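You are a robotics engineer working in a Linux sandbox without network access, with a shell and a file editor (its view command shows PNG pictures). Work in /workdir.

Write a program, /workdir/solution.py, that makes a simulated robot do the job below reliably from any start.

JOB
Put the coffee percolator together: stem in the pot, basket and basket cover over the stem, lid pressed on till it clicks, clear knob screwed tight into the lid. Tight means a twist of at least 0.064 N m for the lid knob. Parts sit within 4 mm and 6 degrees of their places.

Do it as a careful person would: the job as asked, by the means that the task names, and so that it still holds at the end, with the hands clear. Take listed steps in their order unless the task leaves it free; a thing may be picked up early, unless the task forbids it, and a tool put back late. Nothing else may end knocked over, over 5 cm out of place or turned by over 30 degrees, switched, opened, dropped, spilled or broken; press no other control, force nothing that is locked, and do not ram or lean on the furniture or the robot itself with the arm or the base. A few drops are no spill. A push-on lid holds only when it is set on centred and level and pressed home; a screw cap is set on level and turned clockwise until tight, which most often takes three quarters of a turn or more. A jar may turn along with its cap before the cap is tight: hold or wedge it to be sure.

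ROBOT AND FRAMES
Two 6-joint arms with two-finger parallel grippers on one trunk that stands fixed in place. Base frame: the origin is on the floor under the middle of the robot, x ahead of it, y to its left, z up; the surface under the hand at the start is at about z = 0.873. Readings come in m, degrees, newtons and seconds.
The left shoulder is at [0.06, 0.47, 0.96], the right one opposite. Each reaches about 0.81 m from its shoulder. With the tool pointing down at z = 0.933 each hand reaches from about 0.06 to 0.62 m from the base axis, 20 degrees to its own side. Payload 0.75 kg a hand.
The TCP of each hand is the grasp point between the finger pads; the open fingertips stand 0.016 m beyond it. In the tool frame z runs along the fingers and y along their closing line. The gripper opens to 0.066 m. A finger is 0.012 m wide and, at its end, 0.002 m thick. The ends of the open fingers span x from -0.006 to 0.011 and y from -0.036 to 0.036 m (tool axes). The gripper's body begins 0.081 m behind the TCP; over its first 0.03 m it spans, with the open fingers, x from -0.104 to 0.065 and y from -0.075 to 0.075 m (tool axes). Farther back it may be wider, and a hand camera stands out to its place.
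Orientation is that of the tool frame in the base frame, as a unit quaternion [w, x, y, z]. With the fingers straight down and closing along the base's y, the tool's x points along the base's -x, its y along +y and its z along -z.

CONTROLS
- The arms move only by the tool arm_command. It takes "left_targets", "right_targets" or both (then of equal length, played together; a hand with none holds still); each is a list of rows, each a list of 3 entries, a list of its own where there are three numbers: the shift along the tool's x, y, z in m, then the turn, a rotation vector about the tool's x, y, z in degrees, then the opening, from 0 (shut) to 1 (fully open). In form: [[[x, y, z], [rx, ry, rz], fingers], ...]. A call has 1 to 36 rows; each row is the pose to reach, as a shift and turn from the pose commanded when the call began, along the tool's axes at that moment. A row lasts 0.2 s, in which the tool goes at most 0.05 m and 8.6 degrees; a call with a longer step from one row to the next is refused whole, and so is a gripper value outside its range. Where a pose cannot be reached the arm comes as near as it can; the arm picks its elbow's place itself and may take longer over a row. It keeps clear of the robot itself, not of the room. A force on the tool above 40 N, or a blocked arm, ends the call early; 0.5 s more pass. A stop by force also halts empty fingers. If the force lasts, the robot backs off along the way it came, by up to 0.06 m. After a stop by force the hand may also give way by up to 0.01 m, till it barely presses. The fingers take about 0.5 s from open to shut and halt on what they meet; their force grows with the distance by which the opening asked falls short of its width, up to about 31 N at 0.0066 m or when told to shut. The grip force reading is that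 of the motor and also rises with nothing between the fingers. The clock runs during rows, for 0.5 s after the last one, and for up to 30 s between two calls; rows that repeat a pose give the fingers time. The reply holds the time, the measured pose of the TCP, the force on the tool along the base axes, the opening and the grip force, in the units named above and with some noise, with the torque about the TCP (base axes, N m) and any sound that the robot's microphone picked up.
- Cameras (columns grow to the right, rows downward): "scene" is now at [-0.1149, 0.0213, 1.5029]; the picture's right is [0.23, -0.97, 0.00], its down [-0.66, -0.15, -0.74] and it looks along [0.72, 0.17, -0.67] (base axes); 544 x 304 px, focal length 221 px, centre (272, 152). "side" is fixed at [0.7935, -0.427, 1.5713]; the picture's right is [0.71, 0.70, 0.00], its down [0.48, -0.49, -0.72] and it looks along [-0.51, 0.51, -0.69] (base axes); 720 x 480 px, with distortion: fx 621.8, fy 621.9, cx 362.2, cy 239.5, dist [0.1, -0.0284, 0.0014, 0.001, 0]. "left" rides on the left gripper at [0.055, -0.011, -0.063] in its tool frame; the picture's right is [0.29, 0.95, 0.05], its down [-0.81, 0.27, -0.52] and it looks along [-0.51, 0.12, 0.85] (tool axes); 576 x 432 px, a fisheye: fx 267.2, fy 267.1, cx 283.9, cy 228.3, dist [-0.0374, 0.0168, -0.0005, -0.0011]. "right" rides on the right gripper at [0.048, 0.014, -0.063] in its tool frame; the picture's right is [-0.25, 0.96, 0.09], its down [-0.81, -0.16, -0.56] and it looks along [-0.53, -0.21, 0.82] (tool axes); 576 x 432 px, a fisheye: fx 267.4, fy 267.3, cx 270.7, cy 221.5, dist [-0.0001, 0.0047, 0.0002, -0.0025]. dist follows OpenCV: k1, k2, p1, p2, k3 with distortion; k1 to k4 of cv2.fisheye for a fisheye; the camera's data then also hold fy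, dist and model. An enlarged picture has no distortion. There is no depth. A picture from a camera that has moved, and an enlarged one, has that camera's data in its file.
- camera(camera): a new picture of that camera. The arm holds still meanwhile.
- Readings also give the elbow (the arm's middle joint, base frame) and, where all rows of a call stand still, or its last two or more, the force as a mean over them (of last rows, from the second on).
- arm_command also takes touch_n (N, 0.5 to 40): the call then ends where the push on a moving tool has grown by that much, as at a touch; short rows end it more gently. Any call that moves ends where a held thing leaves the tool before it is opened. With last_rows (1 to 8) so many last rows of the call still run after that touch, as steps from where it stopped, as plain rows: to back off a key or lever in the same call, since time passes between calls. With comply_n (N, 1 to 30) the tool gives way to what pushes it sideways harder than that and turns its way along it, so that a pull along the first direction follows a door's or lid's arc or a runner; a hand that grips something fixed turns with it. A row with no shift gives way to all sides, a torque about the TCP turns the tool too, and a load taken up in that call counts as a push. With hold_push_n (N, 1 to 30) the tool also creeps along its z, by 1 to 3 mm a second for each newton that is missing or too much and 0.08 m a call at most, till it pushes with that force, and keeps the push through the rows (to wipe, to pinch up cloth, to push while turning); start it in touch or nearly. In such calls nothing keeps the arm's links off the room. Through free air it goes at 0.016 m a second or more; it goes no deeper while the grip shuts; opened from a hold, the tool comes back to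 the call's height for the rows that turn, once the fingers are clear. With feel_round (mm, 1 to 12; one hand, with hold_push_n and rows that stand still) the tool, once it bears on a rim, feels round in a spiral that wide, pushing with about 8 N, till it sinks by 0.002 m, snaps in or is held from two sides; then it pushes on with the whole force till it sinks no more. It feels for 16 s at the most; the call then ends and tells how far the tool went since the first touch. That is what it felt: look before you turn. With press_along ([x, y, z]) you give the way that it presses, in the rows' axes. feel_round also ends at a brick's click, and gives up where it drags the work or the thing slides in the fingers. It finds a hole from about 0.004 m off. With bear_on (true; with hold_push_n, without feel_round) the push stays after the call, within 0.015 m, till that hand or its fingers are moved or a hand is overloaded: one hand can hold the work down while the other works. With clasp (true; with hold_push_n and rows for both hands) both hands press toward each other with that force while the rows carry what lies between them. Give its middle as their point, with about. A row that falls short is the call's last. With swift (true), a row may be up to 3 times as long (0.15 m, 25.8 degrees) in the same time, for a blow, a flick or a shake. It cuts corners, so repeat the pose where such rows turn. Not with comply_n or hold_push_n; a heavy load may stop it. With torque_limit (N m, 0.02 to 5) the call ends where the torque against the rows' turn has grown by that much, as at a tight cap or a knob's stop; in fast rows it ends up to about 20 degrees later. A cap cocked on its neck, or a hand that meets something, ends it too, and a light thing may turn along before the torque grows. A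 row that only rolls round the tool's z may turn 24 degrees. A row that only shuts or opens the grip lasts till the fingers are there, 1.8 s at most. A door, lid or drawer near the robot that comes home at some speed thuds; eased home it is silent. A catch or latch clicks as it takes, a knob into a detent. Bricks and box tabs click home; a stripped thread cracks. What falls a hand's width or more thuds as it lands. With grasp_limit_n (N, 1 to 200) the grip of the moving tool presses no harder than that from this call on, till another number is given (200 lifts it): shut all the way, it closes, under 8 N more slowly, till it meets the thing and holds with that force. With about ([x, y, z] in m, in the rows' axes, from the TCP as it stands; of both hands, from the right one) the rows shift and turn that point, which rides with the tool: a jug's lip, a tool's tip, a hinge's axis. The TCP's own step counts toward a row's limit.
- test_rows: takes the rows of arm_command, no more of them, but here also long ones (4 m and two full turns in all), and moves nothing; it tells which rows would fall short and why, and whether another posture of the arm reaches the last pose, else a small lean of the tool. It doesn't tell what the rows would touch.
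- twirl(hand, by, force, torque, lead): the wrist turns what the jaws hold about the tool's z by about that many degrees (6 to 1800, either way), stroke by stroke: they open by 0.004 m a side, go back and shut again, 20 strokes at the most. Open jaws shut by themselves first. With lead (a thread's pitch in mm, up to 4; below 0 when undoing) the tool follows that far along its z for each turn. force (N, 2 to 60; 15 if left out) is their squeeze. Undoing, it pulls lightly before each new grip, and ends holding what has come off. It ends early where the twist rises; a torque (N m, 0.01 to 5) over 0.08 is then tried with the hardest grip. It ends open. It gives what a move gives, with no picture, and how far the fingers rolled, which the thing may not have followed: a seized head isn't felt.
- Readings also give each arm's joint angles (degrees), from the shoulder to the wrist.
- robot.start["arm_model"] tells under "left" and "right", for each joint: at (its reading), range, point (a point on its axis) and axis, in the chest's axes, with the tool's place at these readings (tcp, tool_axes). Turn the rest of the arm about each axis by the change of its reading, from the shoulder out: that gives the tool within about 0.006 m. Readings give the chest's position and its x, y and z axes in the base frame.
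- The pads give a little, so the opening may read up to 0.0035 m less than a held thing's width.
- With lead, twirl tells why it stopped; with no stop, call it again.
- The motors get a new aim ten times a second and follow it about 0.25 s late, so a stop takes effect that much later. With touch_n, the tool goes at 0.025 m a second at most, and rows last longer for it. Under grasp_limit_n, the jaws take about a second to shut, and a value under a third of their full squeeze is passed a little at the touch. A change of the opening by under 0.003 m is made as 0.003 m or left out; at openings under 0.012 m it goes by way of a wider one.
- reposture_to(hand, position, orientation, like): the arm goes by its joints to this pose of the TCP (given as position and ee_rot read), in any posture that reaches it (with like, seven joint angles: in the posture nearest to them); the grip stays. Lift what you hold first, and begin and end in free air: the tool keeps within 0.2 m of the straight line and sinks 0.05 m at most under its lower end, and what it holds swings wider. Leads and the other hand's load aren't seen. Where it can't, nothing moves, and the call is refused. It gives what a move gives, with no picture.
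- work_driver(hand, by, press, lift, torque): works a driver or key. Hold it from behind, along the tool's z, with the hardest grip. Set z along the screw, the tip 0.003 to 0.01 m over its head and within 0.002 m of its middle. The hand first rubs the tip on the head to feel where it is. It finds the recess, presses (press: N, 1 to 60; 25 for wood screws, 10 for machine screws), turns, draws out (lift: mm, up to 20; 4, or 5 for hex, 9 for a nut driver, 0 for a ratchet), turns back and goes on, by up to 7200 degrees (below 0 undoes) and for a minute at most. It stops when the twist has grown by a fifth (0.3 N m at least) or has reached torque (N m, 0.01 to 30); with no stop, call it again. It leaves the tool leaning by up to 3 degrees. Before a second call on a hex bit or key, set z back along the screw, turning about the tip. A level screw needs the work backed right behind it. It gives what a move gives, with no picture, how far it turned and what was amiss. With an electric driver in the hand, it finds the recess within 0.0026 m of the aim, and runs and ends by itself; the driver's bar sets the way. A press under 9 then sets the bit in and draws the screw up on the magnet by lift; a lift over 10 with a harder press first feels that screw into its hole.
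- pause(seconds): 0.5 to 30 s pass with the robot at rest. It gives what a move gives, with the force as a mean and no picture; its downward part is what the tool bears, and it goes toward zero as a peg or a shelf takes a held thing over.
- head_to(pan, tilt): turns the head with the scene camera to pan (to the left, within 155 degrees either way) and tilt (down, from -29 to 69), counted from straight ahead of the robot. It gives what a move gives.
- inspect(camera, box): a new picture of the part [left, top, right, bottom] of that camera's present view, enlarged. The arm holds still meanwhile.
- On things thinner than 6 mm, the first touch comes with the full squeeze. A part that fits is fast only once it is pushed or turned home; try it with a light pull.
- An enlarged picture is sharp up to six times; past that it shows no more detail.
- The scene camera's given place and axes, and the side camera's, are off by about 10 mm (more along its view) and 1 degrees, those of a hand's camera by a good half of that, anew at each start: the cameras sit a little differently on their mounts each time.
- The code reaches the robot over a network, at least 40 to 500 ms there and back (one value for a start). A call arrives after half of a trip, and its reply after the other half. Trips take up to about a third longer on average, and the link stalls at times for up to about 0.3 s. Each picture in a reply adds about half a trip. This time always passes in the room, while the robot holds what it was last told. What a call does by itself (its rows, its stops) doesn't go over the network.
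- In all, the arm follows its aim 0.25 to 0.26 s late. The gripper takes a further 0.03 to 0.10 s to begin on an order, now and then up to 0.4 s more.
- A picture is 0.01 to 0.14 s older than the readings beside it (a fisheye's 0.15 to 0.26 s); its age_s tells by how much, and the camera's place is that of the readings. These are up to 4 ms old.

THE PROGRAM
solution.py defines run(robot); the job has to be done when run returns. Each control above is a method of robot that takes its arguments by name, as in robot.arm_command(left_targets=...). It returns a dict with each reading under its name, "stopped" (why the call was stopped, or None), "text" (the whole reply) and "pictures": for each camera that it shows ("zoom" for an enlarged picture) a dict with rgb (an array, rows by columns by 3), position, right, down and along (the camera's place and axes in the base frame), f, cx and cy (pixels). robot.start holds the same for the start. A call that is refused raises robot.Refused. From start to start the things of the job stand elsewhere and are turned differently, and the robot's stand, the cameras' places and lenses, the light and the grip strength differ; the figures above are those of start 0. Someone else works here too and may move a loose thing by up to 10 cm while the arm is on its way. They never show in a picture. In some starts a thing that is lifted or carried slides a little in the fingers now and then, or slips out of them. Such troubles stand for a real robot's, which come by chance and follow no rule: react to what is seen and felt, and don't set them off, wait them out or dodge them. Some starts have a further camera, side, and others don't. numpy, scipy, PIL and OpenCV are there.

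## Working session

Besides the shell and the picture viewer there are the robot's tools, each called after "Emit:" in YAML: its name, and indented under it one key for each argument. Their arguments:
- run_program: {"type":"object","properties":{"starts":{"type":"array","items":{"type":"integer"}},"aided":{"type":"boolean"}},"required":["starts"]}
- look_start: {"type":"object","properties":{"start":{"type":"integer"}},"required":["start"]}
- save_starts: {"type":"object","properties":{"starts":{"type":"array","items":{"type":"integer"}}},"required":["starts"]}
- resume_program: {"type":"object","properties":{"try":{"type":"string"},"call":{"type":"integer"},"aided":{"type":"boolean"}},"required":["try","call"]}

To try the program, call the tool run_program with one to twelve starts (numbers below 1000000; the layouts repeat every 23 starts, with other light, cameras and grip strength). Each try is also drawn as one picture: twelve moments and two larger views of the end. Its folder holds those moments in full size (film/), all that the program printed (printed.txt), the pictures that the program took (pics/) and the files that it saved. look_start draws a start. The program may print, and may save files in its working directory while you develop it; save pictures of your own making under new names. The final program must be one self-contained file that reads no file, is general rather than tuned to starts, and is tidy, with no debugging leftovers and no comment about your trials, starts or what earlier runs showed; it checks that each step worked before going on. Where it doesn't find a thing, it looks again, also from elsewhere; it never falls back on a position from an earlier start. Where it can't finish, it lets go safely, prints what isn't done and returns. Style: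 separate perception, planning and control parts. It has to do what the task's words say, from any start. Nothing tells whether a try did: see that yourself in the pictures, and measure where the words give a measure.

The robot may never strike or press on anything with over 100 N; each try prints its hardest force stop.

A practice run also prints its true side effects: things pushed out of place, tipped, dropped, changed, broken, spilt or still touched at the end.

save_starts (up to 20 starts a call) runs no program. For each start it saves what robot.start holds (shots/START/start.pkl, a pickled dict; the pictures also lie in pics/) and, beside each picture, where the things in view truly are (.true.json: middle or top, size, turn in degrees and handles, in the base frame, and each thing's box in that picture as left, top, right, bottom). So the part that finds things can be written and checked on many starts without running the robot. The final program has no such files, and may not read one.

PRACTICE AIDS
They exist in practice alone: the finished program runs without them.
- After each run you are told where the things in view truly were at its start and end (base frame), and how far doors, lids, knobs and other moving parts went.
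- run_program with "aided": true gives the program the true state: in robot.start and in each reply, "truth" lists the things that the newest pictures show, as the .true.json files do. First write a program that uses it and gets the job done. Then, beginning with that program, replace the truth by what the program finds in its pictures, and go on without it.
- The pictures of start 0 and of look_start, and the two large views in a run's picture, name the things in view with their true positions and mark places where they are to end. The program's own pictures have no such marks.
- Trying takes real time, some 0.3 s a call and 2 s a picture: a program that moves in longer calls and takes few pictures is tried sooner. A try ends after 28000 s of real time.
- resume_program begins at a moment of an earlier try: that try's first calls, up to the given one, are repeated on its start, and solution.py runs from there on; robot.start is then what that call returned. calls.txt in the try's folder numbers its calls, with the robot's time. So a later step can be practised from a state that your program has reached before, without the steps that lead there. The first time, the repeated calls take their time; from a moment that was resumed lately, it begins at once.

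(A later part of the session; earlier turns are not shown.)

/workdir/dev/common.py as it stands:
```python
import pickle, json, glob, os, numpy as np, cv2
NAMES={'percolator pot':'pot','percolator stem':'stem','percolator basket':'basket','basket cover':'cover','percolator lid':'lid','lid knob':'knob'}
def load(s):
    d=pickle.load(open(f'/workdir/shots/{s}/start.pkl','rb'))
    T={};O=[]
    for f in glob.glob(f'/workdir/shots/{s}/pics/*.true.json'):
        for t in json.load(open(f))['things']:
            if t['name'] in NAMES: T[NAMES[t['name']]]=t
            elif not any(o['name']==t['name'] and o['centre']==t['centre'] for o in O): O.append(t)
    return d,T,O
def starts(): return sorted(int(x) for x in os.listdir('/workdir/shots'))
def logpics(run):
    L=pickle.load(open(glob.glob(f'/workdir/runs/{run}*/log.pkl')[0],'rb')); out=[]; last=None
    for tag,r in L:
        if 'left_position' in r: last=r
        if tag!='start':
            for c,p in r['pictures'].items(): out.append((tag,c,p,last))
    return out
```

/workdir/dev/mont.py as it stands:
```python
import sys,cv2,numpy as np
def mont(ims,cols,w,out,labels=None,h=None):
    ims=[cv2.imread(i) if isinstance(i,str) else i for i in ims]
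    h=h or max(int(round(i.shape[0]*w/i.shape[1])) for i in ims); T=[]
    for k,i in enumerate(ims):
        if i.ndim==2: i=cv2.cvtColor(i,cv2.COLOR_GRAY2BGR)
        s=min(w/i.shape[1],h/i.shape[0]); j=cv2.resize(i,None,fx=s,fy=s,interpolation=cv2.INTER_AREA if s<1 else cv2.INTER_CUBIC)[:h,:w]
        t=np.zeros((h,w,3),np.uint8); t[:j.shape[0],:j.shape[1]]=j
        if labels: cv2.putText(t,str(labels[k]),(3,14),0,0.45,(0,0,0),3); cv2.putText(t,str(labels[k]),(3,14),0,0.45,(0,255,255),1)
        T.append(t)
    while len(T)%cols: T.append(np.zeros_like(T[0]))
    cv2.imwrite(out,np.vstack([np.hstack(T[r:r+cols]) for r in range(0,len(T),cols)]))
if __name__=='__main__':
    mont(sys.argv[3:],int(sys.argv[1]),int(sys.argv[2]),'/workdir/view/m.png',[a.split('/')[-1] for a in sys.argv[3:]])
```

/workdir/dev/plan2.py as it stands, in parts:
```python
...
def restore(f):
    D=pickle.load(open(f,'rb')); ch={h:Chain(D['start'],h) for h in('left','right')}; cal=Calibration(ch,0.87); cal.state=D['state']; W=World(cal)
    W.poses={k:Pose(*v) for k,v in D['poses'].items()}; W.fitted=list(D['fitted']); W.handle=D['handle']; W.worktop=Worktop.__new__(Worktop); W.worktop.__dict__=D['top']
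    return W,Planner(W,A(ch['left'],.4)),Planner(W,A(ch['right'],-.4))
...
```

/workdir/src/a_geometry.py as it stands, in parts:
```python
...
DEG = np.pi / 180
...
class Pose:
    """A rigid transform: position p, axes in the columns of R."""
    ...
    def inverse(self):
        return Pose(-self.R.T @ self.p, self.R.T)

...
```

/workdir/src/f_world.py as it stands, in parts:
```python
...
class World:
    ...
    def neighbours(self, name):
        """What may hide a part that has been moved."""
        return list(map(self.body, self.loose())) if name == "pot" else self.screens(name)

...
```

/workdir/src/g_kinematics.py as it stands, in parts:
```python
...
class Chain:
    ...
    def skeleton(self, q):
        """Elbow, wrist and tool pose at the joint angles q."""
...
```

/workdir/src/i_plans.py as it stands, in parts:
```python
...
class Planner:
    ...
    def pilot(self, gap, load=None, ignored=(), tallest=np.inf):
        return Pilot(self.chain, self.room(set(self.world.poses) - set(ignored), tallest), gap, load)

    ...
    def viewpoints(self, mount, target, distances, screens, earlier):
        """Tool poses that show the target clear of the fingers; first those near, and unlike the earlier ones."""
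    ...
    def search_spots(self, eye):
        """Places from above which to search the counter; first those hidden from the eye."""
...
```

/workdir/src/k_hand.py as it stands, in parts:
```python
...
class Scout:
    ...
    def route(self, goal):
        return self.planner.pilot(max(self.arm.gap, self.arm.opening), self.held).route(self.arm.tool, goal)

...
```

```bash
cd /workdir && cat src/a_geometry.py src/b_shapes.py; cat dev/dbg.py dev/t_full.py dev/resume.py dev/brief.sh
```

```text
"""Puts the coffee percolator together: stem, basket, basket cover, lid and knob."""
import copy
import itertools
import re

import cv2
import numpy as np
from scipy.spatial import ConvexHull
from scipy.spatial.transform import Rotation

MM = 1e-3
DEG = np.pi / 180
UP = np.array([0.0, 0.0, 1.0])


# ---------------------------------------------------------------------------
# Geometry
# ---------------------------------------------------------------------------

def norm(v):
    return np.linalg.norm(v, axis=-1)


def unit(v):
    v = np.asarray(v, float)
    return v / np.maximum(norm(v), 1e-12)[..., None]


def turn(vector):
    """Rotation matrix of a rotation vector."""
    return cv2.Rodrigues(np.asarray(vector, float))[0]


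def turn_vector(matrix):
    return Rotation.from_matrix(matrix).as_rotvec()


def angle_between(a, b):
    return np.arctan2(norm(np.cross(a, b)), np.dot(a, b))


def swing(a, b):
    """The least rotation that takes direction a to direction b."""
    return turn(unit(np.cross(a, b)) * angle_between(a, b))


def heading(angle):
    return np.array([np.cos(angle), np.sin(angle), 0.0])


def bearing(v):
    return np.arctan2(v[1], v[0])


def wrap(angle):
    return (angle + np.pi) % (2 * np.pi) - np.pi


class Pose:
    """A rigid transform: position p, axes in the columns of R."""

    def __init__(self, p=(0, 0, 0), R=None):
        self.p = np.array(p, float)
        self.R = np.eye(3) if R is None else np.array(R, float)

    def __matmul__(self, other):
        return Pose(self.p + self.R @ other.p, self.R @ other.R)

    @property
    def axis(self):
        return self.R[:, 2]

    def inverse(self):
        return Pose(-self.R.T @ self.p, self.R.T)

    def to_world(self, points):
        return np.asarray(points) @ self.R.T + self.p

    def to_local(self, points):
        return (np.asarray(points) - self.p) @ self.R

    def shifted(self, shift):
        return Pose(self.p + shift, self.R)

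    def nudged(self, step):
        """Shifted by step[:3] and turned about its own origin by step[3:6]."""
        return Pose(self.p + step[:3], turn(step[3:6]) @ self.R)

    def step_to(self, other):
        return np.r_[other.p - self.p, turn_vector(other.R @ self.R.T)]


def poses_between(start, goal, spacing=0.01):
    """Poses along the straight way to the goal, the goal included."""
    step = start.step_to(goal)
    count = int(np.ceil(max(norm(step[:3]) / spacing, norm(step[3:]) / (6 * DEG), 1)))
    return [start.nudged(step * k / count) for k in range(1, count + 1)]
# ---------------------------------------------------------------------------
# Perception: the shapes of the parts and of the fingers
# ---------------------------------------------------------------------------

class Shape:
    """A solid of revolution about z, its foot at z = 0.

    profile: corners (radius, height) in mm; rings: the corners that show as circles;
    sides: the corners that begin a face with a visible limb; pivot: height of its plainest ring.
    """

    def __init__(self, profile, rings, sides, pivot, clear=False, scale=1.0):
        self.drawing = (profile, rings, sides, pivot, clear)
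        self.profile = np.array(profile, float) * MM * scale
        self.rings, self.sides, self.clear, self.scale = rings, sides, clear, scale
        self.pivot = pivot * MM * scale
        self.radius, self.height = self.profile.max(axis=0)

    def scaled(self, scale):
        return Shape(*self.drawing, scale)

    def outline(self, eye):
        """Points and tangents of the edges that show from the eye (all in the shape's frame)."""
        points, tangents = [], []
        for r, z in self.profile[self.rings]:
            a = np.linspace(0, 2 * np.pi, int(np.clip(3 * r / MM, 30, 120)), endpoint=False)
            points.append(np.c_[r * np.cos(a), r * np.sin(a), z + 0 * a])
            tangents.append(np.c_[-np.sin(a), np.cos(a), 0 * a])
        for i in self.sides:
            (r0, z0), (r1, z1) = self.profile[i:i + 2]
            cosine = (r0 + (r1 - r0) / (z1 - z0) * (eye[2] - z0)) / max(norm(eye[:2]), 1e-9)
            if abs(cosine) < 0.95:
                count = int(np.clip(np.hypot(z1 - z0, r1 - r0) / (1.5 * MM), 3, 50))
                for a in bearing(eye) + np.array([-1, 1]) * np.arccos(cosine):
                    foot, span = heading(a) * r0 + UP * z0, heading(a) * (r1 - r0) + UP * (z1 - z0)
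                    points.append(foot + np.outer((np.arange(count) + 0.5) / count, span))
                    tangents.append(np.tile(unit(span), (count, 1)))
        points, tangents = np.vstack(points), np.vstack(tangents)
        shown = ~self.hides(points, eye)
        return points[shown], tangents[shown]

    def hides(self, points, eye):
        """Which of the points this solid hides from the eye."""
        hidden = np.zeros(len(points), bool)
        if self.clear:
            return hidden
        length, ray = norm(eye - points), unit(eye - points)
        rr = (ray[:, :2] ** 2).sum(1)
        rp = (ray[:, :2] * points[:, :2]).sum(1)
        pp = (points[:, :2] ** 2).sum(1)
        with np.errstate(all="ignore"):
            for (r0, z0), (r1, z1) in zip(self.profile[:-1], self.profile[1:]):
                if z0 == z1:
                    t = (z0 - points[:, 2]) / ray[:, 2]
                    hits = [(t, (np.sqrt(rr * t * t + 2 * rp * t + pp) - r0) / (r1 - r0))]
                else:
                    slope = (r1 - r0) / (z1 - z0)
                    m, n = r0 + slope * (points[:, 2] - z0), slope * ray[:, 2]
                    a, b, c = rr - n * n, rp - m * n, pp - m * m
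                    roots = [(sign * np.sqrt(b * b - a * c) - b) / a for sign in (-1, 1)]
                    hits = [(t, (points[:, 2] + t * ray[:, 2] - z0) / (z1 - z0)) for t in roots]
                for t, share in hits:
                    hidden |= (t > 0.35 * MM) & (t < length) & (share >= 0) & (share <= 1)
        return hidden


SHAPES = {
    "pot": Shape([(0, 0), (51.1, 0), (52.1, 1.45), (49.2, 132.75), (49.86, 132.75), (49.86, 134.95),
                  (47.16, 134.95), (47.16, 132.75), (48, 132.75), (50, 13.1), (40.9, 6.55), (40.9, 3),
                  (0, 3)], rings=[2, 4, 5, 6, 7, 9, 10], sides=[2], pivot=134),
    "stem": Shape([(0, 0), (38.5, 0), (39.44, 3.2), (28.53, 9), (3.83, 20), (3.83, 59), (8.69, 63.65),
                   (3.83, 63.65), (3.83, 141.35), (2.71, 142.85), (0, 142.85)],
                  rings=[2, 3, 6, 8, 9], sides=[4, 7], pivot=3),
    "basket": Shape([(4.33, 0), (37.5, 0), (38.52, 1.95), (38.52, 44.33), (37.33, 44.33), (37.36, 2.7),
                     (6.75, 2.7), (6.75, 43.8), (6.25, 44.3), (4.33, 44.3), (4.33, 0)],
                    rings=[2, 3, 4, 5, 8, 9], sides=[2, 6], pivot=44),
    "cover": Shape([(4.3, 4), (41.67, 0), (40.86, 6.15), (7.71, 7.75), (7.71, 19), (7.22, 19.5),
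                    (4.3, 19.5), (4.3, 4)], rings=[1, 2, 3, 5, 6], sides=[1, 3], pivot=6),
    "lid": Shape([(11.3, 15), (44.6, 0), (46, 7.6), (50, 7.6), (50.15, 9.7), (32.2, 17.3),
                  (18.14, 20.25), (18.14, 32.6), (17.7, 33.1), (12.37, 33.1), (11.3, 31.65), (11.3, 15)],
                 rings=[3, 4, 6, 7, 9, 10], sides=[6], pivot=10),
    "knob": Shape([(0, 0), (9.68, 0), (10.58, 1.2), (10.58, 6.6), (15.07, 6.6), (15.07, 20), (11.4, 25.8),
                   (5.8, 28.4), (0, 28.4)], rings=[1, 3, 4, 5], sides=[2, 4, 5], pivot=12, clear=True),
}


class Body:
    """A shape at a pose."""

    def __init__(self, shape, pose):
        self.shape, self.pose = shape, pose

    def at(self, height):
        return self.pose.p + self.pose.axis * height

    def extent(self):
        """Some points that span the body."""
        round_about = np.array([heading(a) for a in np.arange(12) * np.pi / 6])
        return self.pose.to_world(np.vstack([round_about * r + UP * z for r, z in self.shape.profile]))

    def crown(self):
        """Some points round the top of the body."""
        points = self.extent()
        return points[np.argsort(points @ self.pose.axis)[-24:]]

    def outline(self, eye):
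        points, tangents = self.shape.outline(self.pose.to_local(eye))
        return self.pose.to_world(points), tangents @ self.pose.R.T

    def hides(self, points, eye):
        return self.shape.hides(self.pose.to_local(points), self.pose.to_local(eye))


class Block:
    """The convex hull of some corners, grown by a margin."""

    def __init__(self, corners, margin=0.0):
        self.planes = ConvexHull(corners).equations - [0, 0, 0, margin]

    def hides(self, points, eye):
        height = points @ self.planes[:, :3].T + self.planes[:, 3]
        rise = (eye - points) @ self.planes[:, :3].T + 1e-12
        enter = np.where(rise < 0, -height / rise, 0).max(axis=1).clip(0, None)
        leave = np.where(rise > 0, -height / rise, 1).min(axis=1).clip(None, 1)
        return enter < leave


def hidden(points, eye, screens):
    """Which of the points any of the screens hides from the eye."""
    return np.any([np.zeros(len(points), bool)] + [screen.hides(points, eye) for screen in screens], axis=0)


# The middle line of the pot's handle as (radius, height), and the corners of the spout opposite to it.
HANDLE = MM * np.array([(52, 116), (78, 116), (89, 104), (86, 52), (77, 42), (54, 36)])
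HANDLE_RADIUS = 6 * MM
SPOUT = MM * np.array([(-69, 0, 131), (-48, -15, 133), (-48, 15, 133), (-51, 0, 85)])


def handle_line(pot, angle):
    """Evenly spaced points along the middle of a handle that points that way."""
    marks = np.r_[0, np.cumsum(norm(np.diff(HANDLE, axis=0)))]
    r, z = [np.interp(np.linspace(0, marks[-1], 40), marks, column) for column in HANDLE.T]
    return pot.pose.p + pot.shape.scale * (np.outer(r, heading(angle)) + np.outer(z, pot.pose.axis))


def spout_corners(pot, angle):
    return pot.pose.p + pot.shape.scale * SPOUT @ turn(UP * angle).T


def handle_and_spout(pot, angle):
    """Blocks that hide what the pot's handle and spout hide."""
    line, girth = handle_line(pot, angle), 1.3 * HANDLE_RADIUS * np.vstack([np.eye(3), -np.eye(3)])
    pieces = [(line[first:first + 11, None] + girth).reshape(-1, 3) for first in range(0, 40, 10)]
    return [Block(corners) for corners in pieces + [spout_corners(pot, angle)]]


# One finger in the tool frame; y counts outward from its gripping face.
FINGER_CORNERS = MM * np.array([
    (7.34, 0.36, 18.09), (7.01, 2.22, 18.51), (-2.54, 0.19, 17.77), (0.94, 2.21, 0.14),
    (-18.54, 7.55, -54.89), (9.46, 6.55, -42.77), (17.89, 6.43, -37.32), (-27.74, 7.18, -52.33),
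    (17.71, 25.05, -34.03), (-2.54, 2.2, 17.77), (-27.74, 28, -52.33)])
FINGER_EDGES = [(1, 8), (0, 2), (2, 7), (3, 4), (3, 5), (0, 6)]


def finger_corners(gap):
    return [(FINGER_CORNERS + [0, gap / 2, 0]) * [1, side, 1] for side in (-1, 1)]


class Fingers:
    """The edges of both fingers that their own camera sees, in the tool frame."""

    pivot, radius, height = 0.0, 0.05, 0.0

    def __init__(self, gap):
        self.gap = gap

    def outline(self, eye):
        points, tangents = [], []
        for corners in finger_corners(self.gap):
            for a, b in corners[np.array(FINGER_EDGES)]:
                shares = np.linspace(0.06, 0.85, 24) if norm(b - a) > 0.02 else np.linspace(0.2, 0.8, 10)
                points.append(a + np.outer(shares, b - a))
                tangents.append(np.tile(unit(b - a), (len(shares), 1)))
        return np.vstack(points), np.vstack(tangents)
import pickle,os,time
NAMES={'percolator pot':'pot','percolator stem':'stem','percolator basket':'basket','basket cover':'cover','percolator lid':'lid','lid knob':'knob'}
np.set_printoptions(precision=1,suppress=True,linewidth=200)
NP=[0]; LOG=open('log.txt','w'); CALLS=[0]; NOW=[0]
def log(*a): print(f'[{CALLS[0]} {NOW[0]:.0f}s]',*a,file=LOG,flush=True)
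def snap(v,bodies,screens,tag):
    k=min(1.5,1400/v.rgb.shape[1]); im=cv2.resize(np.ascontiguousarray(v.rgb[...,::-1]),None,fx=k,fy=k,interpolation=cv2.INTER_CUBIC)
    for b in bodies:
        P,T,_=v.open_outline(b,screens)
        if len(P)==0: continue
        u,n=v.trace(P,T); w=v.match(u,n,1.2)[1]; u=(u+.5)*k-.5
        for i,x in enumerate(u): cv2.circle(im,tuple(np.rint(x*16).astype(int)),12,(0,0,255) if w[i]<0.4 else (0,255,255),-1,cv2.LINE_AA,4)
    NP[0]+=1; cv2.imwrite(f'v{NP[0]:03d}_{tag}.jpg',im)
class Counting:
    def __init__(s,r): s._r=r
    def __getattr__(s,k):
        f=getattr(s._r,k)
        if k in('start','Refused'): return f
        def g(**a):
            CALLS[0]+=1; r=f(**a); NOW[0]=r.get('time',NOW[0])
            if r.get('heard') or r.get('stopped'): log('!!',r.get('heard'),r.get('stopped'))
            return r
        return g
def keep(v,tag,**more):
    pickle.dump(dict(png=cv2.imencode('.png',v.rgb)[1],f=v.focal,c=v.centre+.5,p=v.pose.p,R=v.pose.R,**more),open(f'v{NP[0]:03d}_{tag}.pkl','wb'))
def flat(b): return ('block',b.planes) if isinstance(b,Block) else (nameof(b.shape),b.shape.scale,b.pose.p,b.pose.R)
def nameof(shape): return next(k for k in SHAPES if SHAPES[k].drawing[0] is shape.drawing[0])
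_locate,_find=locate,find; DEPTH=[0]
def locate(view,guess,screens,reach,*a,**k):
    g=_locate(view,guess,screens,reach,*a,**k)
    if isinstance(guess.shape,Fingers): log('  fingers %.2f'%g.score)
    elif not DEPTH[0]:
        n=nameof(guess.shape); snap(view,[g],screens,n); keep(view,n,guess=flat(guess),screens=[flat(s) for s in screens],reach=reach); h=g.shape.pivot
        log(f'  v{NP[0]} {n} sc {g.score:.2f} sh {g.shown:.2f} lk {likeness(view,g,screens):.2f} r{reach/MM:.0f} d',(g.at(h)-guess.at(h))/MM,'tilt',g.pose.axis[:2]/DEG)
    return g
def find(view,shape,rests,middle,reach,screens,depth):
    DEPTH[0]+=1; g=_find(view,shape,rests,middle,reach,screens,depth); DEPTH[0]-=1; n=nameof(shape)
    if view.camera!='scene' or not g or n=='knob' or CALLS[0]>12: snap(view,[g] if g else [],screens,'find_'+n)
    if view.camera!='scene' or not g or CALLS[0]>12: keep(view,'find_'+n,name=n,scale=shape.scale,middle=middle,reach=reach,screens=[flat(s) for s in screens])
    log(f'  v{NP[0]} find {n} {view.camera} rests {len(rests)}',g and f'lk {likeness(view,g,screens):.2f} {g.pose.p/MM} {g.pose.axis[2]:.2f}')
    return g
def trace(cls,*names):
    for n in names:
        def make(f,n=n):
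            def g(s,*a,**k):
                log(n.upper(),getattr(getattr(s,'arm',None),'side',''),*[x if isinstance(x,(str,int,float)) else x/MM for x in a if isinstance(x,(str,int,float,np.ndarray))])
                try: return f(s,*a,**k)
                except Trouble as e:
                    if not getattr(e,'seen',0): e.seen=1; log('TROUBLE',e)
                    raise
            return g
        if hasattr(cls,n): setattr(cls,n,make(getattr(cls,n)))
def dump(job,tag):
    w=job.world; pickle.dump(dict(start={k:v for k,v in job.robot.start.items() if k!='pictures'},state=w.calibration.state[:32],cov=w.calibration.covariance,poses={k:(p.p,p.R) for k,p in w.poses.items()},fitted=w.fitted,handle=w.handle,top=w.worktop.__dict__,calls=CALLS[0],side=job.worker.arm.side,calibrated=[h.calibrated for h in(job.worker,job.helper)]),open(f'state_{tag}.pkl','wb'))
trace(Scout,'calibrate','face'); trace(Job,'survey','seek','relocate','recover')
trace(Hand,'take','set_down','draw_pot','set_in','let_go','seated','turn_knob','press_home')
def after(cls,n,fn):
    f=getattr(cls,n)
    def g(s,*a,**k):
        r=f(s,*a,**k); fn(s,r,*a); return r
    setattr(cls,n,g)
def pit(h): return round(np.arctan2(-h.pose.axis[0],-h.pose.axis[2])/DEG)
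after(Arm,'settle',lambda s,r,*a:log('  settle',r/MM))
after(Hand,'take',lambda s,r,n,h,y:log('  took gap %.1f pitch %d'%(s.arm.gap/MM,pit(h)),'q',s.arm.q/DEG))
after(Hand,'lower',lambda s,r,e,d:log('  lower',r,'miss',s.arm.miss(e.shifted(-UP*d),s.held.pose.p)[:3]/MM,'depth %.1f'%(d/MM),'q',s.arm.q/DEG))
after(Hand,'aim_for',lambda s,r,n,y:log('  aim',(r-s.world.poses['pot'].p)/MM,'potz %.1f'%((s.world.poses['pot'].p[2]-s.world.counter)/MM)))
after(Hand,'turn_knob',lambda s,r,t:log('  twists',r,len(t),[round(x*100) for x in t[-16:]]))
after(Hand,'seated',lambda s,r,n:log('  seated',n,r))
after(Job,'survey',lambda s,r:dump(s,'survey'))
_step=Job.step
def step(s):
    if not any(h.load for h in s.hands) and not s.upset: dump(s,'c%03d'%CALLS[0])
    try: _step(s)
    except Trouble as e:
        if not getattr(e,'seen',0): log('TROUBLE',e)
        raise
Job.step=step
_run=run
def run(robot):
    _run(Counting(robot)); log('END')
def restored(robot,f):
    D=pickle.load(open(f,'rb')); robot.start={**D['start'],**{k:v for k,v in robot.start.items() if k!='pictures'},'pictures':{}}
    r=robot.pause(seconds=0.5); robot.start.update({k:v for k,v in r.items() if k!='pictures'}); CALLS[0]=D['calls']+1
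    J=Job(Counting(robot)); c,W=J.calibration,J.world; c.state,c.covariance=D['state'].copy(),D['cov']
    c.prior=c.state.copy(); c.SPREAD=np.where(np.diag(D['cov'])**.5<0.98*c.SPREAD,0.02*c.SPREAD,c.SPREAD)
    W.poses={k:Pose(*v) for k,v in D['poses'].items()}; W.fitted=list(D['fitted']); W.handle=D['handle']; W.worktop=Worktop.__new__(Worktop); W.worktop.__dict__=D['top']
    for h,k in zip(J.hands,D['calibrated']): h.calibrated=k
    J.survey=lambda:None
    return J
def truth(robot,cam='scene'): return {NAMES[t['name']]:(t['centre'],t['tilt'],t['yaw']) for t in robot.camera(camera=cam)['truth'] if t['name'] in NAMES}
#!/bin/bash
# short digest of runs
for d in /workdir/runs/$1*; do echo "== $(basename $d) $(tail -1 $d/log.txt | cut -c1-60) $(tail -1 $d/printed.txt 2>/dev/null| cut -c1-100)"; grep -E "TROUBLE|!!|SEEK|RELOCATE|False|twists True" $d/log.txt | grep -vE "twists False|snap None|RELOCATE|TROUBLE.*was stopped|^.[23]. [0-9]*s. SEEK  knob" | cut -c1-130 | uniq -f2 | head -${2:-14}; done
```

```bash
cd /workdir && cat runs/029_start104/log.txt | cut -c1-170 | tail -20; ls runs/029_start104 runs/029_start104/film; tail -8 runs/029_start104/calls.txt | cut -c1-300; cat runs/029_start104/printed.txt | tail -20 | cut -c1-250
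```

```text
[8 6s]   v0 find basket scene rests 1 lk 1.24 [ 380.4 -216.3  857.8] 1.00
[8 6s]   v0 find cover scene rests 1 lk 1.48 [329.3  16.9 861.2] 1.00
[8 6s] CALIBRATE left 6
[10 17s]   fingers 0.88
[12 19s]   fingers 0.90
[12 19s] FACE left [319.8 233.1 943.4] stem
[14 22s]   v1 stem sc 0.74 sh 1.00 lk 1.22 r50 d [-8.7 24.4 -4.5] tilt [ 1.1 -1. ]
[15 22s]   v2 lid sc 0.82 sh 1.00 lk 1.47 r31 d [-2.1 -2.5 -0. ] tilt [-0.  -0.1]
[15 22s] FACE left [433.  235.9 882. ] lid
[17 29s]   v3 lid sc 0.85 sh 1.00 lk 1.50 r22 d [-0.3 -0.8  1.5] tilt [ 0.6 -0. ]
[18 29s]   v4 stem sc 0.77 sh 1.00 lk 1.27 r16 d [0.6 0.1 0.7] tilt [0.1 0.1]
[18 29s] FACE left [336.1  28.9 872.8] cover
[20 35s]   v5 cover sc 0.79 sh 1.00 lk 1.40 r20 d [-4.5  0.3 -1.5] tilt [ 0.1 -0.1]
[20 35s] FACE left [528.3  19.6 932.8] pot
[22 38s]   v6 pot sc 0.83 sh 0.94 lk 1.34 r21 d [-4.9 -0.6 -0.3] tilt [-0.1 -0.1]
[23 38s]   v7 cover sc 0.78 sh 1.00 lk 1.42 r16 d [ 2.2  0.2 -0.7] tilt [-0.4 -0.2]
[23 38s] FACE left [321.9 250.8 937.6] stem
[24 46s] !! None stopped in row 28 (left hand): the arm was blocked (upper arm on something outside); the commanded pose is now the measured one
[24 46s] TROUBLE the left arm was stopped: stopped in row 28 (left hand): the arm was blocked (upper arm on something outside); the commanded pose is now the measured one
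[26 56s] END
runs/029_start104:
calls.txt
film
film.png
log.txt
pics
printed.txt
solution.py
v001_stem.jpg
v001_stem.pkl
v002_lid.jpg
v002_lid.pkl
v003_lid.jpg
v003_lid.pkl
v004_stem.jpg
v004_stem.pkl
v005_cover.jpg
v005_cover.pkl
v006_pot.jpg
v006_pot.pkl
v007_cover.jpg
v007_cover.pkl

runs/029_start104/film:
00_0s.png
01_6s.png
02_6s.png
03_6s.png
04_17s.png
05_22s.png
06_29s.png
07_35s.png
08_46s.png
09_46s.png
10_56s.png
11_56s.png
19 34.9 s arm_command
20 35.0 s inspect
21 38.5 s arm_command
22 38.5 s inspect
23 39.2 s inspect
24 46.0 s arm_command
25 48.0 s arm_command
26 55.6 s arm_command
Not done: the left arm was stopped: stopped in row 28 (left hand): the arm was blocked (upper arm on something outside); the commanded pose is now the measured one
```

```bash
cd /workdir && cat dev/plan2.py; cat src/d_calibration.py
```

```text
from lib import *
class A:
    def __init__(s,ch,y): s.chain=ch; s.q=ch.inverse(Pose([0.28,y,1.15],attitude(0,0))); s.gap=0.04
def restore(f):
    D=pickle.load(open(f,'rb')); ch={h:Chain(D['start'],h) for h in('left','right')}; cal=Calibration(ch,0.87); cal.state=D['state']; W=World(cal)
    W.poses={k:Pose(*v) for k,v in D['poses'].items()}; W.fitted=list(D['fitted']); W.handle=D['handle']; W.worktop=Worktop.__new__(Worktop); W.worktop.__dict__=D['top']
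    return W,Planner(W,A(ch['left'],.4)),Planner(W,A(ch['right'],-.4))
def pit(h): return round(np.arctan2(-h.pose.axis[0],-h.pose.axis[2])/DEG)
class Fake:
    "stands in for a Hand: does every move at once"
    def __init__(s,p,tag,o): s.planner,s.tag,s.o,s.W=p,tag,o,p.world; s.load=None; s.calibrated=tag=='L'; s.arm=p.arm
    def park(s): pass
    def calibrate(s,n): s.calibrated=True
    def pick(s,k,h,y): s.load=k; s.h=h; s.c=s.planner.grip(k)[0]; del s.W.poses[k]
    def set_down(s,sp): s.o.append(f'[{s.tag} {s.load} p{pit(s.h)} >{sp[0]:.2f},{sp[1]:.2f}]'); s.W.put(s.load,Pose(sp)); s.load=None
    def draw_pot(s,sp):
        g=s.planner.rim_grip(sp)
        if not g: raise Trouble('no rim grip')
        s.o.append(f"[pot {s.planner.reach(s.W.poses['pot'].p):.2f}>{s.planner.reach(sp):.2f} p{pit(g[0])}]"); s.W.put('pot',Pose(sp))
    def set_in(s,k): s.o.append(f'{k[:3]} c{s.c:.1f} p{pit(s.h)}'+(f' d{s.planner.fitting(k,s.h)[2]/MM:.0f}' if k=='basket' else ''))
    def press_home(s): return True
    def let_go(s,r): s.W.put(s.load,s.W.seat(s.load)); s.load=None
    def seated(s,k): return True
def simulate(W,L,R):
    o=[]; J=Job.__new__(Job); J.world=W; J.hands=J.worker,J.helper=[Fake(L,'L',o),Fake(R,'R',o)]; J.moved=[]
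    for i in range(16):
        k=next((k for k in ORDER if k not in W.fitted),None)
        if k is None or k not in W.poses: break
        try: J.fit(k)
        except Trouble as e: o.append(f'FAIL {e}'); break
    else: o.append('LOOP')
    return ' '.join(o)
if __name__=='__main__':
    for pat in sys.argv[1:]:
        for f in sorted(glob.glob(f'/workdir/runs/{pat}*/state_survey.pkl')):
            t=time.time(); print(f.split('/')[-2][4:],simulate(*restore(f)),round(time.time()-t))
# ---------------------------------------------------------------------------
# Perception: calibrating arms and cameras on the parts that stand on the counter
# ---------------------------------------------------------------------------

class Calibration:
    """Joint offsets, camera mount errors, the parts' scale and the counter's height."""

    OFFSETS = {"left": slice(0, 6), "right": slice(6, 12)}
    MOUNTS = {"left": slice(12, 18), "right": slice(18, 24), "scene": slice(24, 30)}
    SCALE, COUNTER, SIZE = 30, 31, 32
    SPREAD = np.r_[np.tile([0.8, 0.5, 0.5, 2.0, 1.5, 2.5], 2) * DEG,
                   np.tile([5 * MM, 5 * MM, 9 * MM, 0.4 * DEG, 0.4 * DEG, 0.4 * DEG], 2),
                   8 * MM, 8 * MM, 18 * MM, 0.8 * DEG, 0.8 * DEG, 0.8 * DEG, 0.04, 15 * MM]
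    FLOOR = np.diag(np.r_[[0.3 * MM] * 3, [0.3 * DEG] * 2] ** 2)

    def __init__(self, chains, counter):
        self.chains = chains
        self.prior = np.r_[np.zeros(self.SCALE), 1.0, counter]
        self.state = self.prior.copy()
        self.covariance = np.diag(self.SPREAD ** 2)
        self.sightings, self.mount_fits, self.marks = [], [], {}

    @property
    def scale(self):
        return self.state[self.SCALE]

    @property
    def counter(self):
        return self.state[self.COUNTER]

    def offsets(self, side):
        return self.state[self.OFFSETS[side]]

    def mount(self, camera):
        return Pose().nudged(self.state[self.MOUNTS[camera]])

    def tool(self, side, q):
        return self.chains[side].forward(q + self.offsets(side))

    def eye(self, camera, q, bracket):
        """True pose of a camera whose read pose is bracket (in the tool frame for a hand's)."""
        carrier = self.tool(camera, q) if camera in self.chains else Pose()
        return carrier @ bracket @ self.mount(camera)

    def sensitivity(self, camera, q, eye, point):
        """How the place and tilt of a thing seen at that point change with the state."""
        J = np.zeros((6, len(self.state)))
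        if camera in self.chains:
            J[:, self.OFFSETS[camera]] = self.chains[camera].jacobian(q + self.offsets(camera), point)
        J[:, self.MOUNTS[camera]] = np.block([[eye.R, np.cross(eye.R.T, point - eye.p).T],
                                              [np.zeros((3, 3)), eye.R]])
        J[:3, self.SCALE] = (point - eye.p) / self.scale
        return J[:5]

    def doubt(self, camera, q, eye, point):
        """Standard deviation of where that camera would see the point."""
        J = self.sensitivity(camera, q, eye, point)[:3, :self.SIZE]
        return np.sqrt(np.linalg.eigvalsh(J @ self.covariance @ J.T)[-1])

    def add_fingers(self, shot, fingers):
        """Takes in a fit of the fingers, made in the tool frame."""
        error = Pose().step_to(shot.bracket.inverse() @ fingers.pose.inverse() @ fingers.eye)
        R = fingers.eye.R
        J = np.block([[R, np.cross(R.T, fingers.pose.p - fingers.eye.p).T], [np.zeros((3, 3)), R]])
        floor = np.diag(np.r_[[0.3 * MM] * 3, [0.3 * DEG] * 3] ** 2)
        weight = np.linalg.inv(np.linalg.inv(fingers.weight + np.eye(6)) + floor)
        self.mount_fits.append((shot.camera, error, J.T @ weight @ J))
        self.solve()

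    def add_standing(self, name, shot, sighting):
        """Takes in a sighting of a part that stands upright on the counter."""
        if name not in self.marks:
            self.marks[name] = len(self.state)
            self.state = np.r_[self.state, sighting.pose.p[:2]]
        seen = sighting.eye.inverse() @ sighting.pose
        seen.p /= sighting.shape.scale
        spread = np.linalg.inv(sighting.weight[:5, :5] + np.eye(5)) + self.FLOOR
        self.sightings.append((shot.camera, shot.q, shot.bracket, seen, np.linalg.inv(spread),
                               self.marks[name]))
        self.solve()

    def solve(self):
        for softness in (3000.0, 100.0, 15.0, 15.0):
            H = np.diag(np.r_[self.SPREAD ** -2, np.ones(len(self.state) - self.SIZE)])
            g = np.zeros(len(self.state))
            g[:self.SIZE] = (self.prior - self.state[:self.SIZE]) / self.SPREAD ** 2
            for camera, error, weight in self.mount_fits:
                part = self.MOUNTS[camera]
                H[part, part] += weight
                g[part] += weight @ (error - self.state[part])
            for camera, q, bracket, seen, weight, mark in self.sightings:
                eye = self.eye(camera, q, bracket)
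                pose = eye @ Pose(seen.p * self.scale, seen.R)
                place = [mark, mark + 1, self.COUNTER]
                error = np.r_[pose.p - self.state[place], np.cross(UP, pose.axis)[:2]]
                J = self.sensitivity(camera, q, eye, pose.p)
                J[[0, 1, 2], place] = -1
                trust = weight / (1 + error @ weight @ error / softness)
                H += J.T @ trust @ J
                g -= J.T @ trust @ error
            covariance = np.linalg.inv(H)
            self.state = self.state + covariance @ g
        self.covariance = covariance[:self.SIZE, :self.SIZE]
```

```bash
cd /workdir && python3 dev/mont.py 2 700 runs/029_start104/film/07_35s.png runs/029_start104/film/08_46s.png runs/029_start104/film/09_46s.png runs/029_start104/film/10_56s.png; head -c 600 runs/029_start104/calls.txt
```

```text
1 2.2 s arm_command
2 4.8 s arm_command
3 5.9 s head_to
4 6.0 s camera
5 6.1 s inspect
6 6.1 s inspect
7 6.2 s inspect
8 6.3 s inspect
9 17.0 s arm_command
10 17.0 s inspect
11 18.7 s arm_command
12 18.7 s inspect
13 22.2 s arm_command
14 22.2 s inspect
15 22.9 s inspect
16 29.2 s arm_command
17 29.2 s inspect
18 29.7 s inspect
19 34.9 s arm_command
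20 35.0 s inspect
21 38.5 s arm_command
22 38.5 s inspect
23 39.2 s inspect
24 46.0 s arm_command
25 48.0 s arm_command
26 55.6 s arm_command
```

View /workdir/view/m.png

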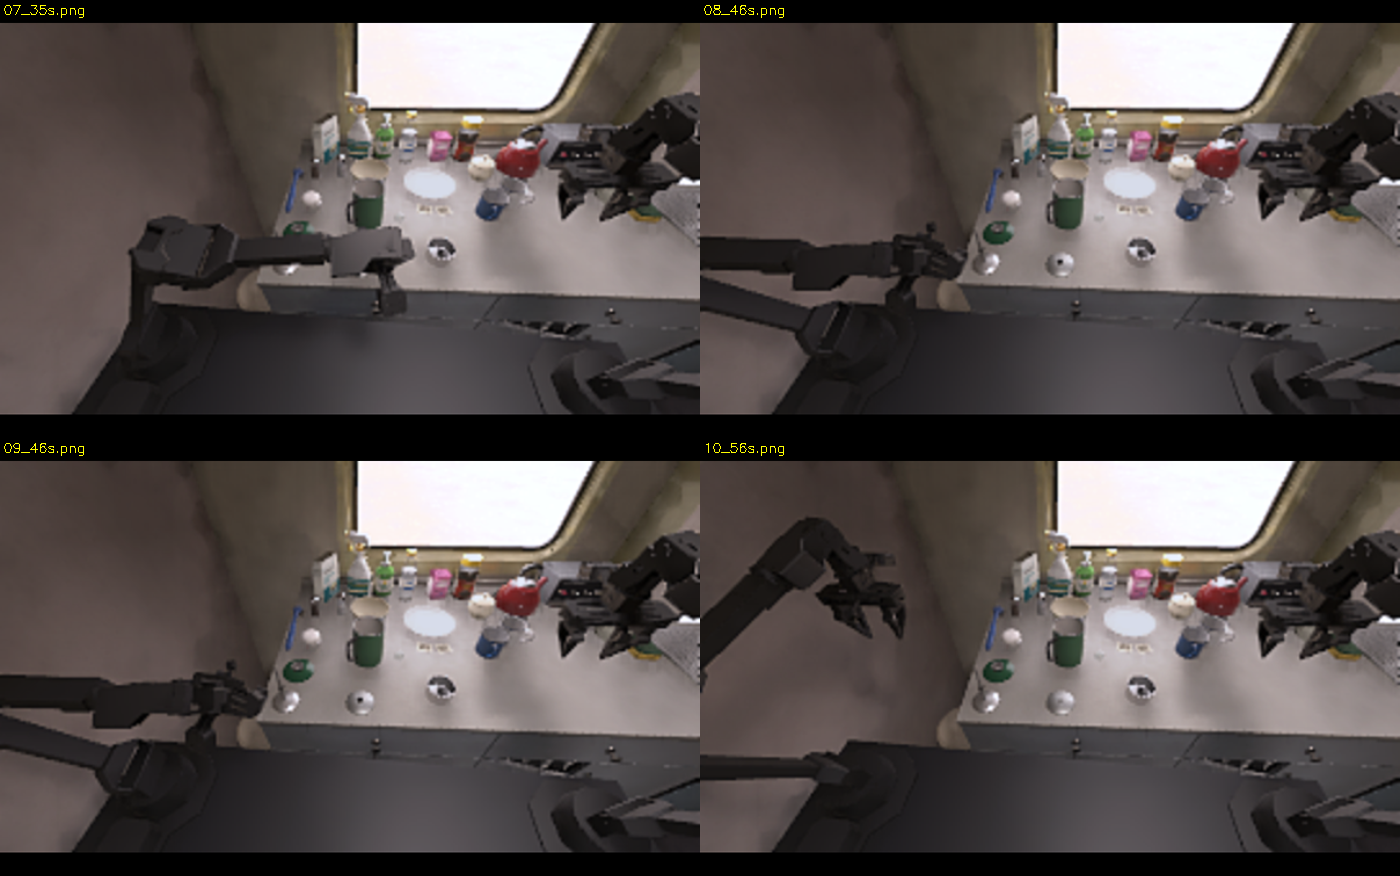

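```bash
cd /workdir && grep -hE "took|lower" runs/02[6-9]*/log.txt | sed -E 's/.*q \[ *//; s/\]//' | awk '{print $2, $0}' | sort -n | head -8; cd dev; cat > /tmp/e.py <<'E'
import sys; sys.path.insert(0,'/workdir/dev')
from plan2 import *
W,L,R=restore('/workdir/runs/029_start105/state_survey.pkl')
c=L.chain; print(c.crank/DEG,c.upper,c.fore,c.hand,c.limits/DEG)
q=c.inverse(L.rest); print(q/DEG,c.skeleton(q)[0])
E
python3 /tmp/e.py; cat lib.py | head -30
```

```text
-36.9 31.8 -36.9 139.1   7.   42.1  -9.6
-24.5 22.7 -24.5 133.3  28.8  40.  -51.5
-23.1 31.  -23.1 129.5  13.6  43.7 -26.8
-19.1 23.5 -19.1 133.1  38.1  38.3 116.7
-19.1 46.4 -19.1 128.8 -35.2  41.   56.9
-17.1 14.1 -17.1 127.2  33.3  40.7 -55.7
-17. 29.5 -17.  128.1  23.   39.7 -47.1
-14.5 54.1 -14.5 128.2 -51.3  41.4  75.3
11.228069617497122 0.30586467595981076 0.30000829988518646 0.1997482665757077 [[-175. -104.    2. -175. -105. -175.]
 [ 175.   70.  178.  175.  126.  175.]]
[ 17.768 -21.682  94.433  -0.    107.249  17.768] [0.007 0.487 1.261]
import sys,glob,time,pickle; sys.path.insert(0,'/workdir/dev')
for _f in sorted(glob.glob('/workdir/src/*.py')): exec(compile(open(_f).read(),_f,'exec'))
from common import load,starts,logpics,NAMES
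from mont import mont
np.set_printoptions(precision=3,suppress=True,linewidth=200)
def draw(v,bodies,screens=(),k=1.5,crop=True):
    im=cv2.resize(np.ascontiguousarray(v.rgb[...,::-1]),None,fx=k,fy=k,interpolation=cv2.INTER_CUBIC); U=[]
    for b in bodies if isinstance(bodies,list) else [bodies]:
        P,T,_=v.open_outline(b,screens)
        if len(P)==0: continue
        u,n=v.trace(P,T); w=v.match(u,n,1.2)[1]; u=(u+.5)*k-.5; U.append(u)
        for i,x in enumerate(u): cv2.circle(im,tuple(np.rint(x*16).astype(int)),12,(0,0,255) if w[i]<0.4 else (0,255,255),-1,cv2.LINE_AA,4)
    if crop and U:
        u=np.vstack(U); a=np.maximum(u.min(0)-30,0).astype(int); b=np.maximum(u.max(0)+30,a+10).astype(int); im=im[a[1]:b[1],a[0]:b[0]]
    return im
def truebody(t,name,scale=1): return Body(SHAPES[name].scaled(scale),Pose(t['centre'][:2]+[(t['foot_top_z'][0]+t['foot_top_z'][1]+t['centre'][2])/3-SHAPES[name].height*scale/2]))
def truescale(T): return np.sum([T[k]['size'][2]+(T[k]['size'][1]+T[k]['size'][0] if k!='pot' else 0) for k in T])/np.sum([SHAPES[k].height+(4*SHAPES[k].radius if k!='pot' else 0) for k in T])
def unflat(t):
    if t[0]=='block': b=Block.__new__(Block); b.planes=t[1]; return b
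    return Body(SHAPES[t[0]].scaled(t[1]),Pose(t[2],t[3]))
def kept(f):
    D=pickle.load(open(f,'rb')); v=View(dict(rgb=cv2.imdecode(D['png'],-1),f=D['f'],cx=D['c'][0],cy=D['c'][1]),Pose(D['p'],D['R'])); D['screens']=[unflat(s) for s in D['screens']]
    if 'guess' in D: D['guess']=unflat(D['guess'])
    return v,D
```

```bash
cd /workdir && cut -c1-150 runs/029_start97/log.txt | tail -32; echo; grep -n "" runs/029_start93/log.txt | sed -n '30,52p' | cut -c1-150
```

```text
[38 97s] TROUBLE the left arm has no clear way
[38 97s] RECOVER 
[38 97s] SEEK  knob
[42 97s]   v15 find knob scene rests 1 None
[42 97s] FACE left [500.  188.  868.1] knob
[42 97s] TROUBLE the left arm has no clear way
[42 97s] RECOVER 
[42 97s] SEEK  knob
[46 97s]   v16 find knob scene rests 1 None
[46 97s] FACE left [500.  188.  868.1] knob
[46 97s] TROUBLE the left arm has no clear way
[46 97s] RECOVER 
[46 97s] SEEK  knob
[50 97s]   v17 find knob scene rests 1 None
[50 97s] FACE left [500.  188.  868.1] knob
[50 97s] TROUBLE the left arm has no clear way
[50 97s] RECOVER 
[50 97s] SEEK  knob
[54 97s]   v18 find knob scene rests 1 None
[54 97s] FACE left [500.  188.  868.1] knob
[54 97s] TROUBLE the left arm has no clear way
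[54 97s] RECOVER 
[54 97s] SEEK  knob
[58 97s]   v19 find knob scene rests 1 None
[58 97s] FACE left [500.  188.  868.1] knob
[58 97s] TROUBLE the left arm has no clear way
[58 97s] RECOVER 
[58 97s] SEEK  knob
[62 97s]   v20 find knob scene rests 1 None
[62 97s] FACE left [500.  188.  868.1] knob
[62 97s] TROUBLE the left arm has no clear way
[64 144s] END

30:[34 70s] SEEK  knob
31:[34 70s] FACE left [352.2 -18.8 881.3] knob
32:[36 81s]   v15 find knob left rests 1 lk 1.44 [352.  -18.1 868. ] 1.00
33:[36 81s] RELOCATE  cover [428.  100.  866.6]
34:[36 81s] TAKE left cover -2.443460952792061
35:[39 104s]   v16 cover sc 0.88 sh 0.79 lk 1.54 r15 d [-0.1  0.4 -0.8] tilt [0.2 0.2]
36:[40 106s]   settle [ 1.4 -1.3  0.9]
37:[42 108s]   settle [-0.4 -0.7  0.3]
38:[44 111s]   took gap 14.7 pitch -35 q [ 61.6  34.8  77.3 -33.6  80.6 -68.4]
39:[46 112s]   v17 cover sc 0.94 sh 0.71 lk 1.64 r8 d [ 0.4 -0.6 -0. ] tilt [-0.   0.3]
40:[46 112s] SET_DOWN left [ 380.  -100.   866.6]
41:[46 112s] TROUBLE the left arm has no clear way
42:[46 112s] RECOVER 
43:[46 112s] DRAW_POT left [428.  100.  866.6]
44:[46 112s] TAKE left pot -1.2217304763960306
45:[48 122s]   v18 pot sc 0.89 sh 0.44 lk 1.43 r15 d [-0.6  0.7 -0.6] tilt [0.1 0.1]
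46:[49 124s]   settle [0.1 0.1 0.5]
47:[50 126s]   settle [-0.1  0.1 -0.3]
48:[52 129s]   took gap 2.9 pitch 30 q [ 42.4  27.5  65.4  17.1  62.8 -33. ]
49:[55 136s] LET_GO left
50:[58 141s]   v19 pot sc 0.47 sh 0.70 lk 0.84 r20 d [ -3.6 -25.7  -0.4] tilt [1.5 2.2]
51:[58 141s] TROUBLE the pot is not where it was expected
52:[58 141s] RECOVER 
```

```bash
cd /workdir/dev && ls ../runs/029_start97/state* ../runs/029_start93/state*; cut -c1-150 ../runs/029_start97/log.txt | head -34 | tail -8; cat > /tmp/e.py <<'E'
import sys; sys.path.insert(0,'/workdir/dev')
from plan2 import *
W,L,R=restore('/workdir/runs/029_start97/state_survey.pkl')
print({k:v.p for k,v in W.poses.items()},W.handle/DEG)
mount=Pose([0.055,-0.011,-0.063],np.array([[0.29,0.95,0.05],[-0.81,0.27,-0.52],[-0.51,0.12,0.85]]).T)
for s in L.search_spots(np.array([-0.11,0.02,1.5])):
    t=time.time(); V=list(L.viewpoints(mount,s,(0.24,0.3),W.neighbours('knob'),()))
    print(s,len(V),[L.pilot(0.066).route(L.rest,v) is not None for v in V[:4]],round(time.time()-t,1))
E
python3 /tmp/e.py; cd ..; python3 dev/mont.py 1 1000 runs/029_start97/v015_find_knob.jpg
```

```text
../runs/029_start93/state_c034.pkl
../runs/029_start93/state_c036.pkl
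../runs/029_start93/state_c060.pkl
../runs/029_start93/state_c062.pkl
../runs/029_start93/state_c109.pkl
../runs/029_start93/state_c137.pkl
../runs/029_start93/state_c142.pkl
../runs/029_start93/state_c165.pkl
../runs/029_start93/state_c181.pkl
../runs/029_start93/state_c210.pkl
../runs/029_start93/state_c277.pkl
../runs/029_start93/state_c306.pkl
../runs/029_start93/state_c335.pkl
../runs/029_start93/state_survey.pkl
../runs/029_start97/state_c033.pkl
../runs/029_start97/state_c038.pkl
../runs/029_start97/state_c042.pkl
../runs/029_start97/state_c046.pkl
../runs/029_start97/state_c050.pkl
../runs/029_start97/state_c054.pkl
../runs/029_start97/state_c058.pkl
../runs/029_start97/state_survey.pkl
[33 85s]   v12 basket sc 0.84 sh 1.00 lk 1.48 r17 d [-0.4  0.3  0.6] tilt [-0.1  0.2]
[33 85s]   v13 find knob scene rests 1 None
[33 85s] SEEK  knob
[38 97s]   v14 find knob scene rests 1 None
[38 97s] FACE left [500.  188.  868.1] knob
[38 97s] TROUBLE the left arm has no clear way
[38 97s] RECOVER 
[38 97s] SEEK  knob
{'pot': array([0.532, 0.052, 0.868]), 'stem': array([0.436, 0.291, 0.868]), 'lid': array([ 0.461, -0.124,  0.868]), 'basket': array([0.52 , 0.212, 0.868]), 'cover': array([0.413, 0.19 , 0.868])} -106.0
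[0.5   0.188 0.868] 0 [] 0.2
[0.66  0.108 0.868] 11 [True, True, True, True] 0.1
[ 0.636 -0.044  0.868] 0 [] 0.0
[ 0.484 -0.084  0.868] 5 [True, True, True, True] 0.1
[0.404 0.308 0.868] 0 [] 0.2
[0.396 0.076 0.868] 101 [True, True, True, True] 0.2
[ 0.332 -0.06   0.868] 55 [True, True, True, True] 0.1
[0.62  0.284 0.868] 51 [True, True, True, True] 0.1
```

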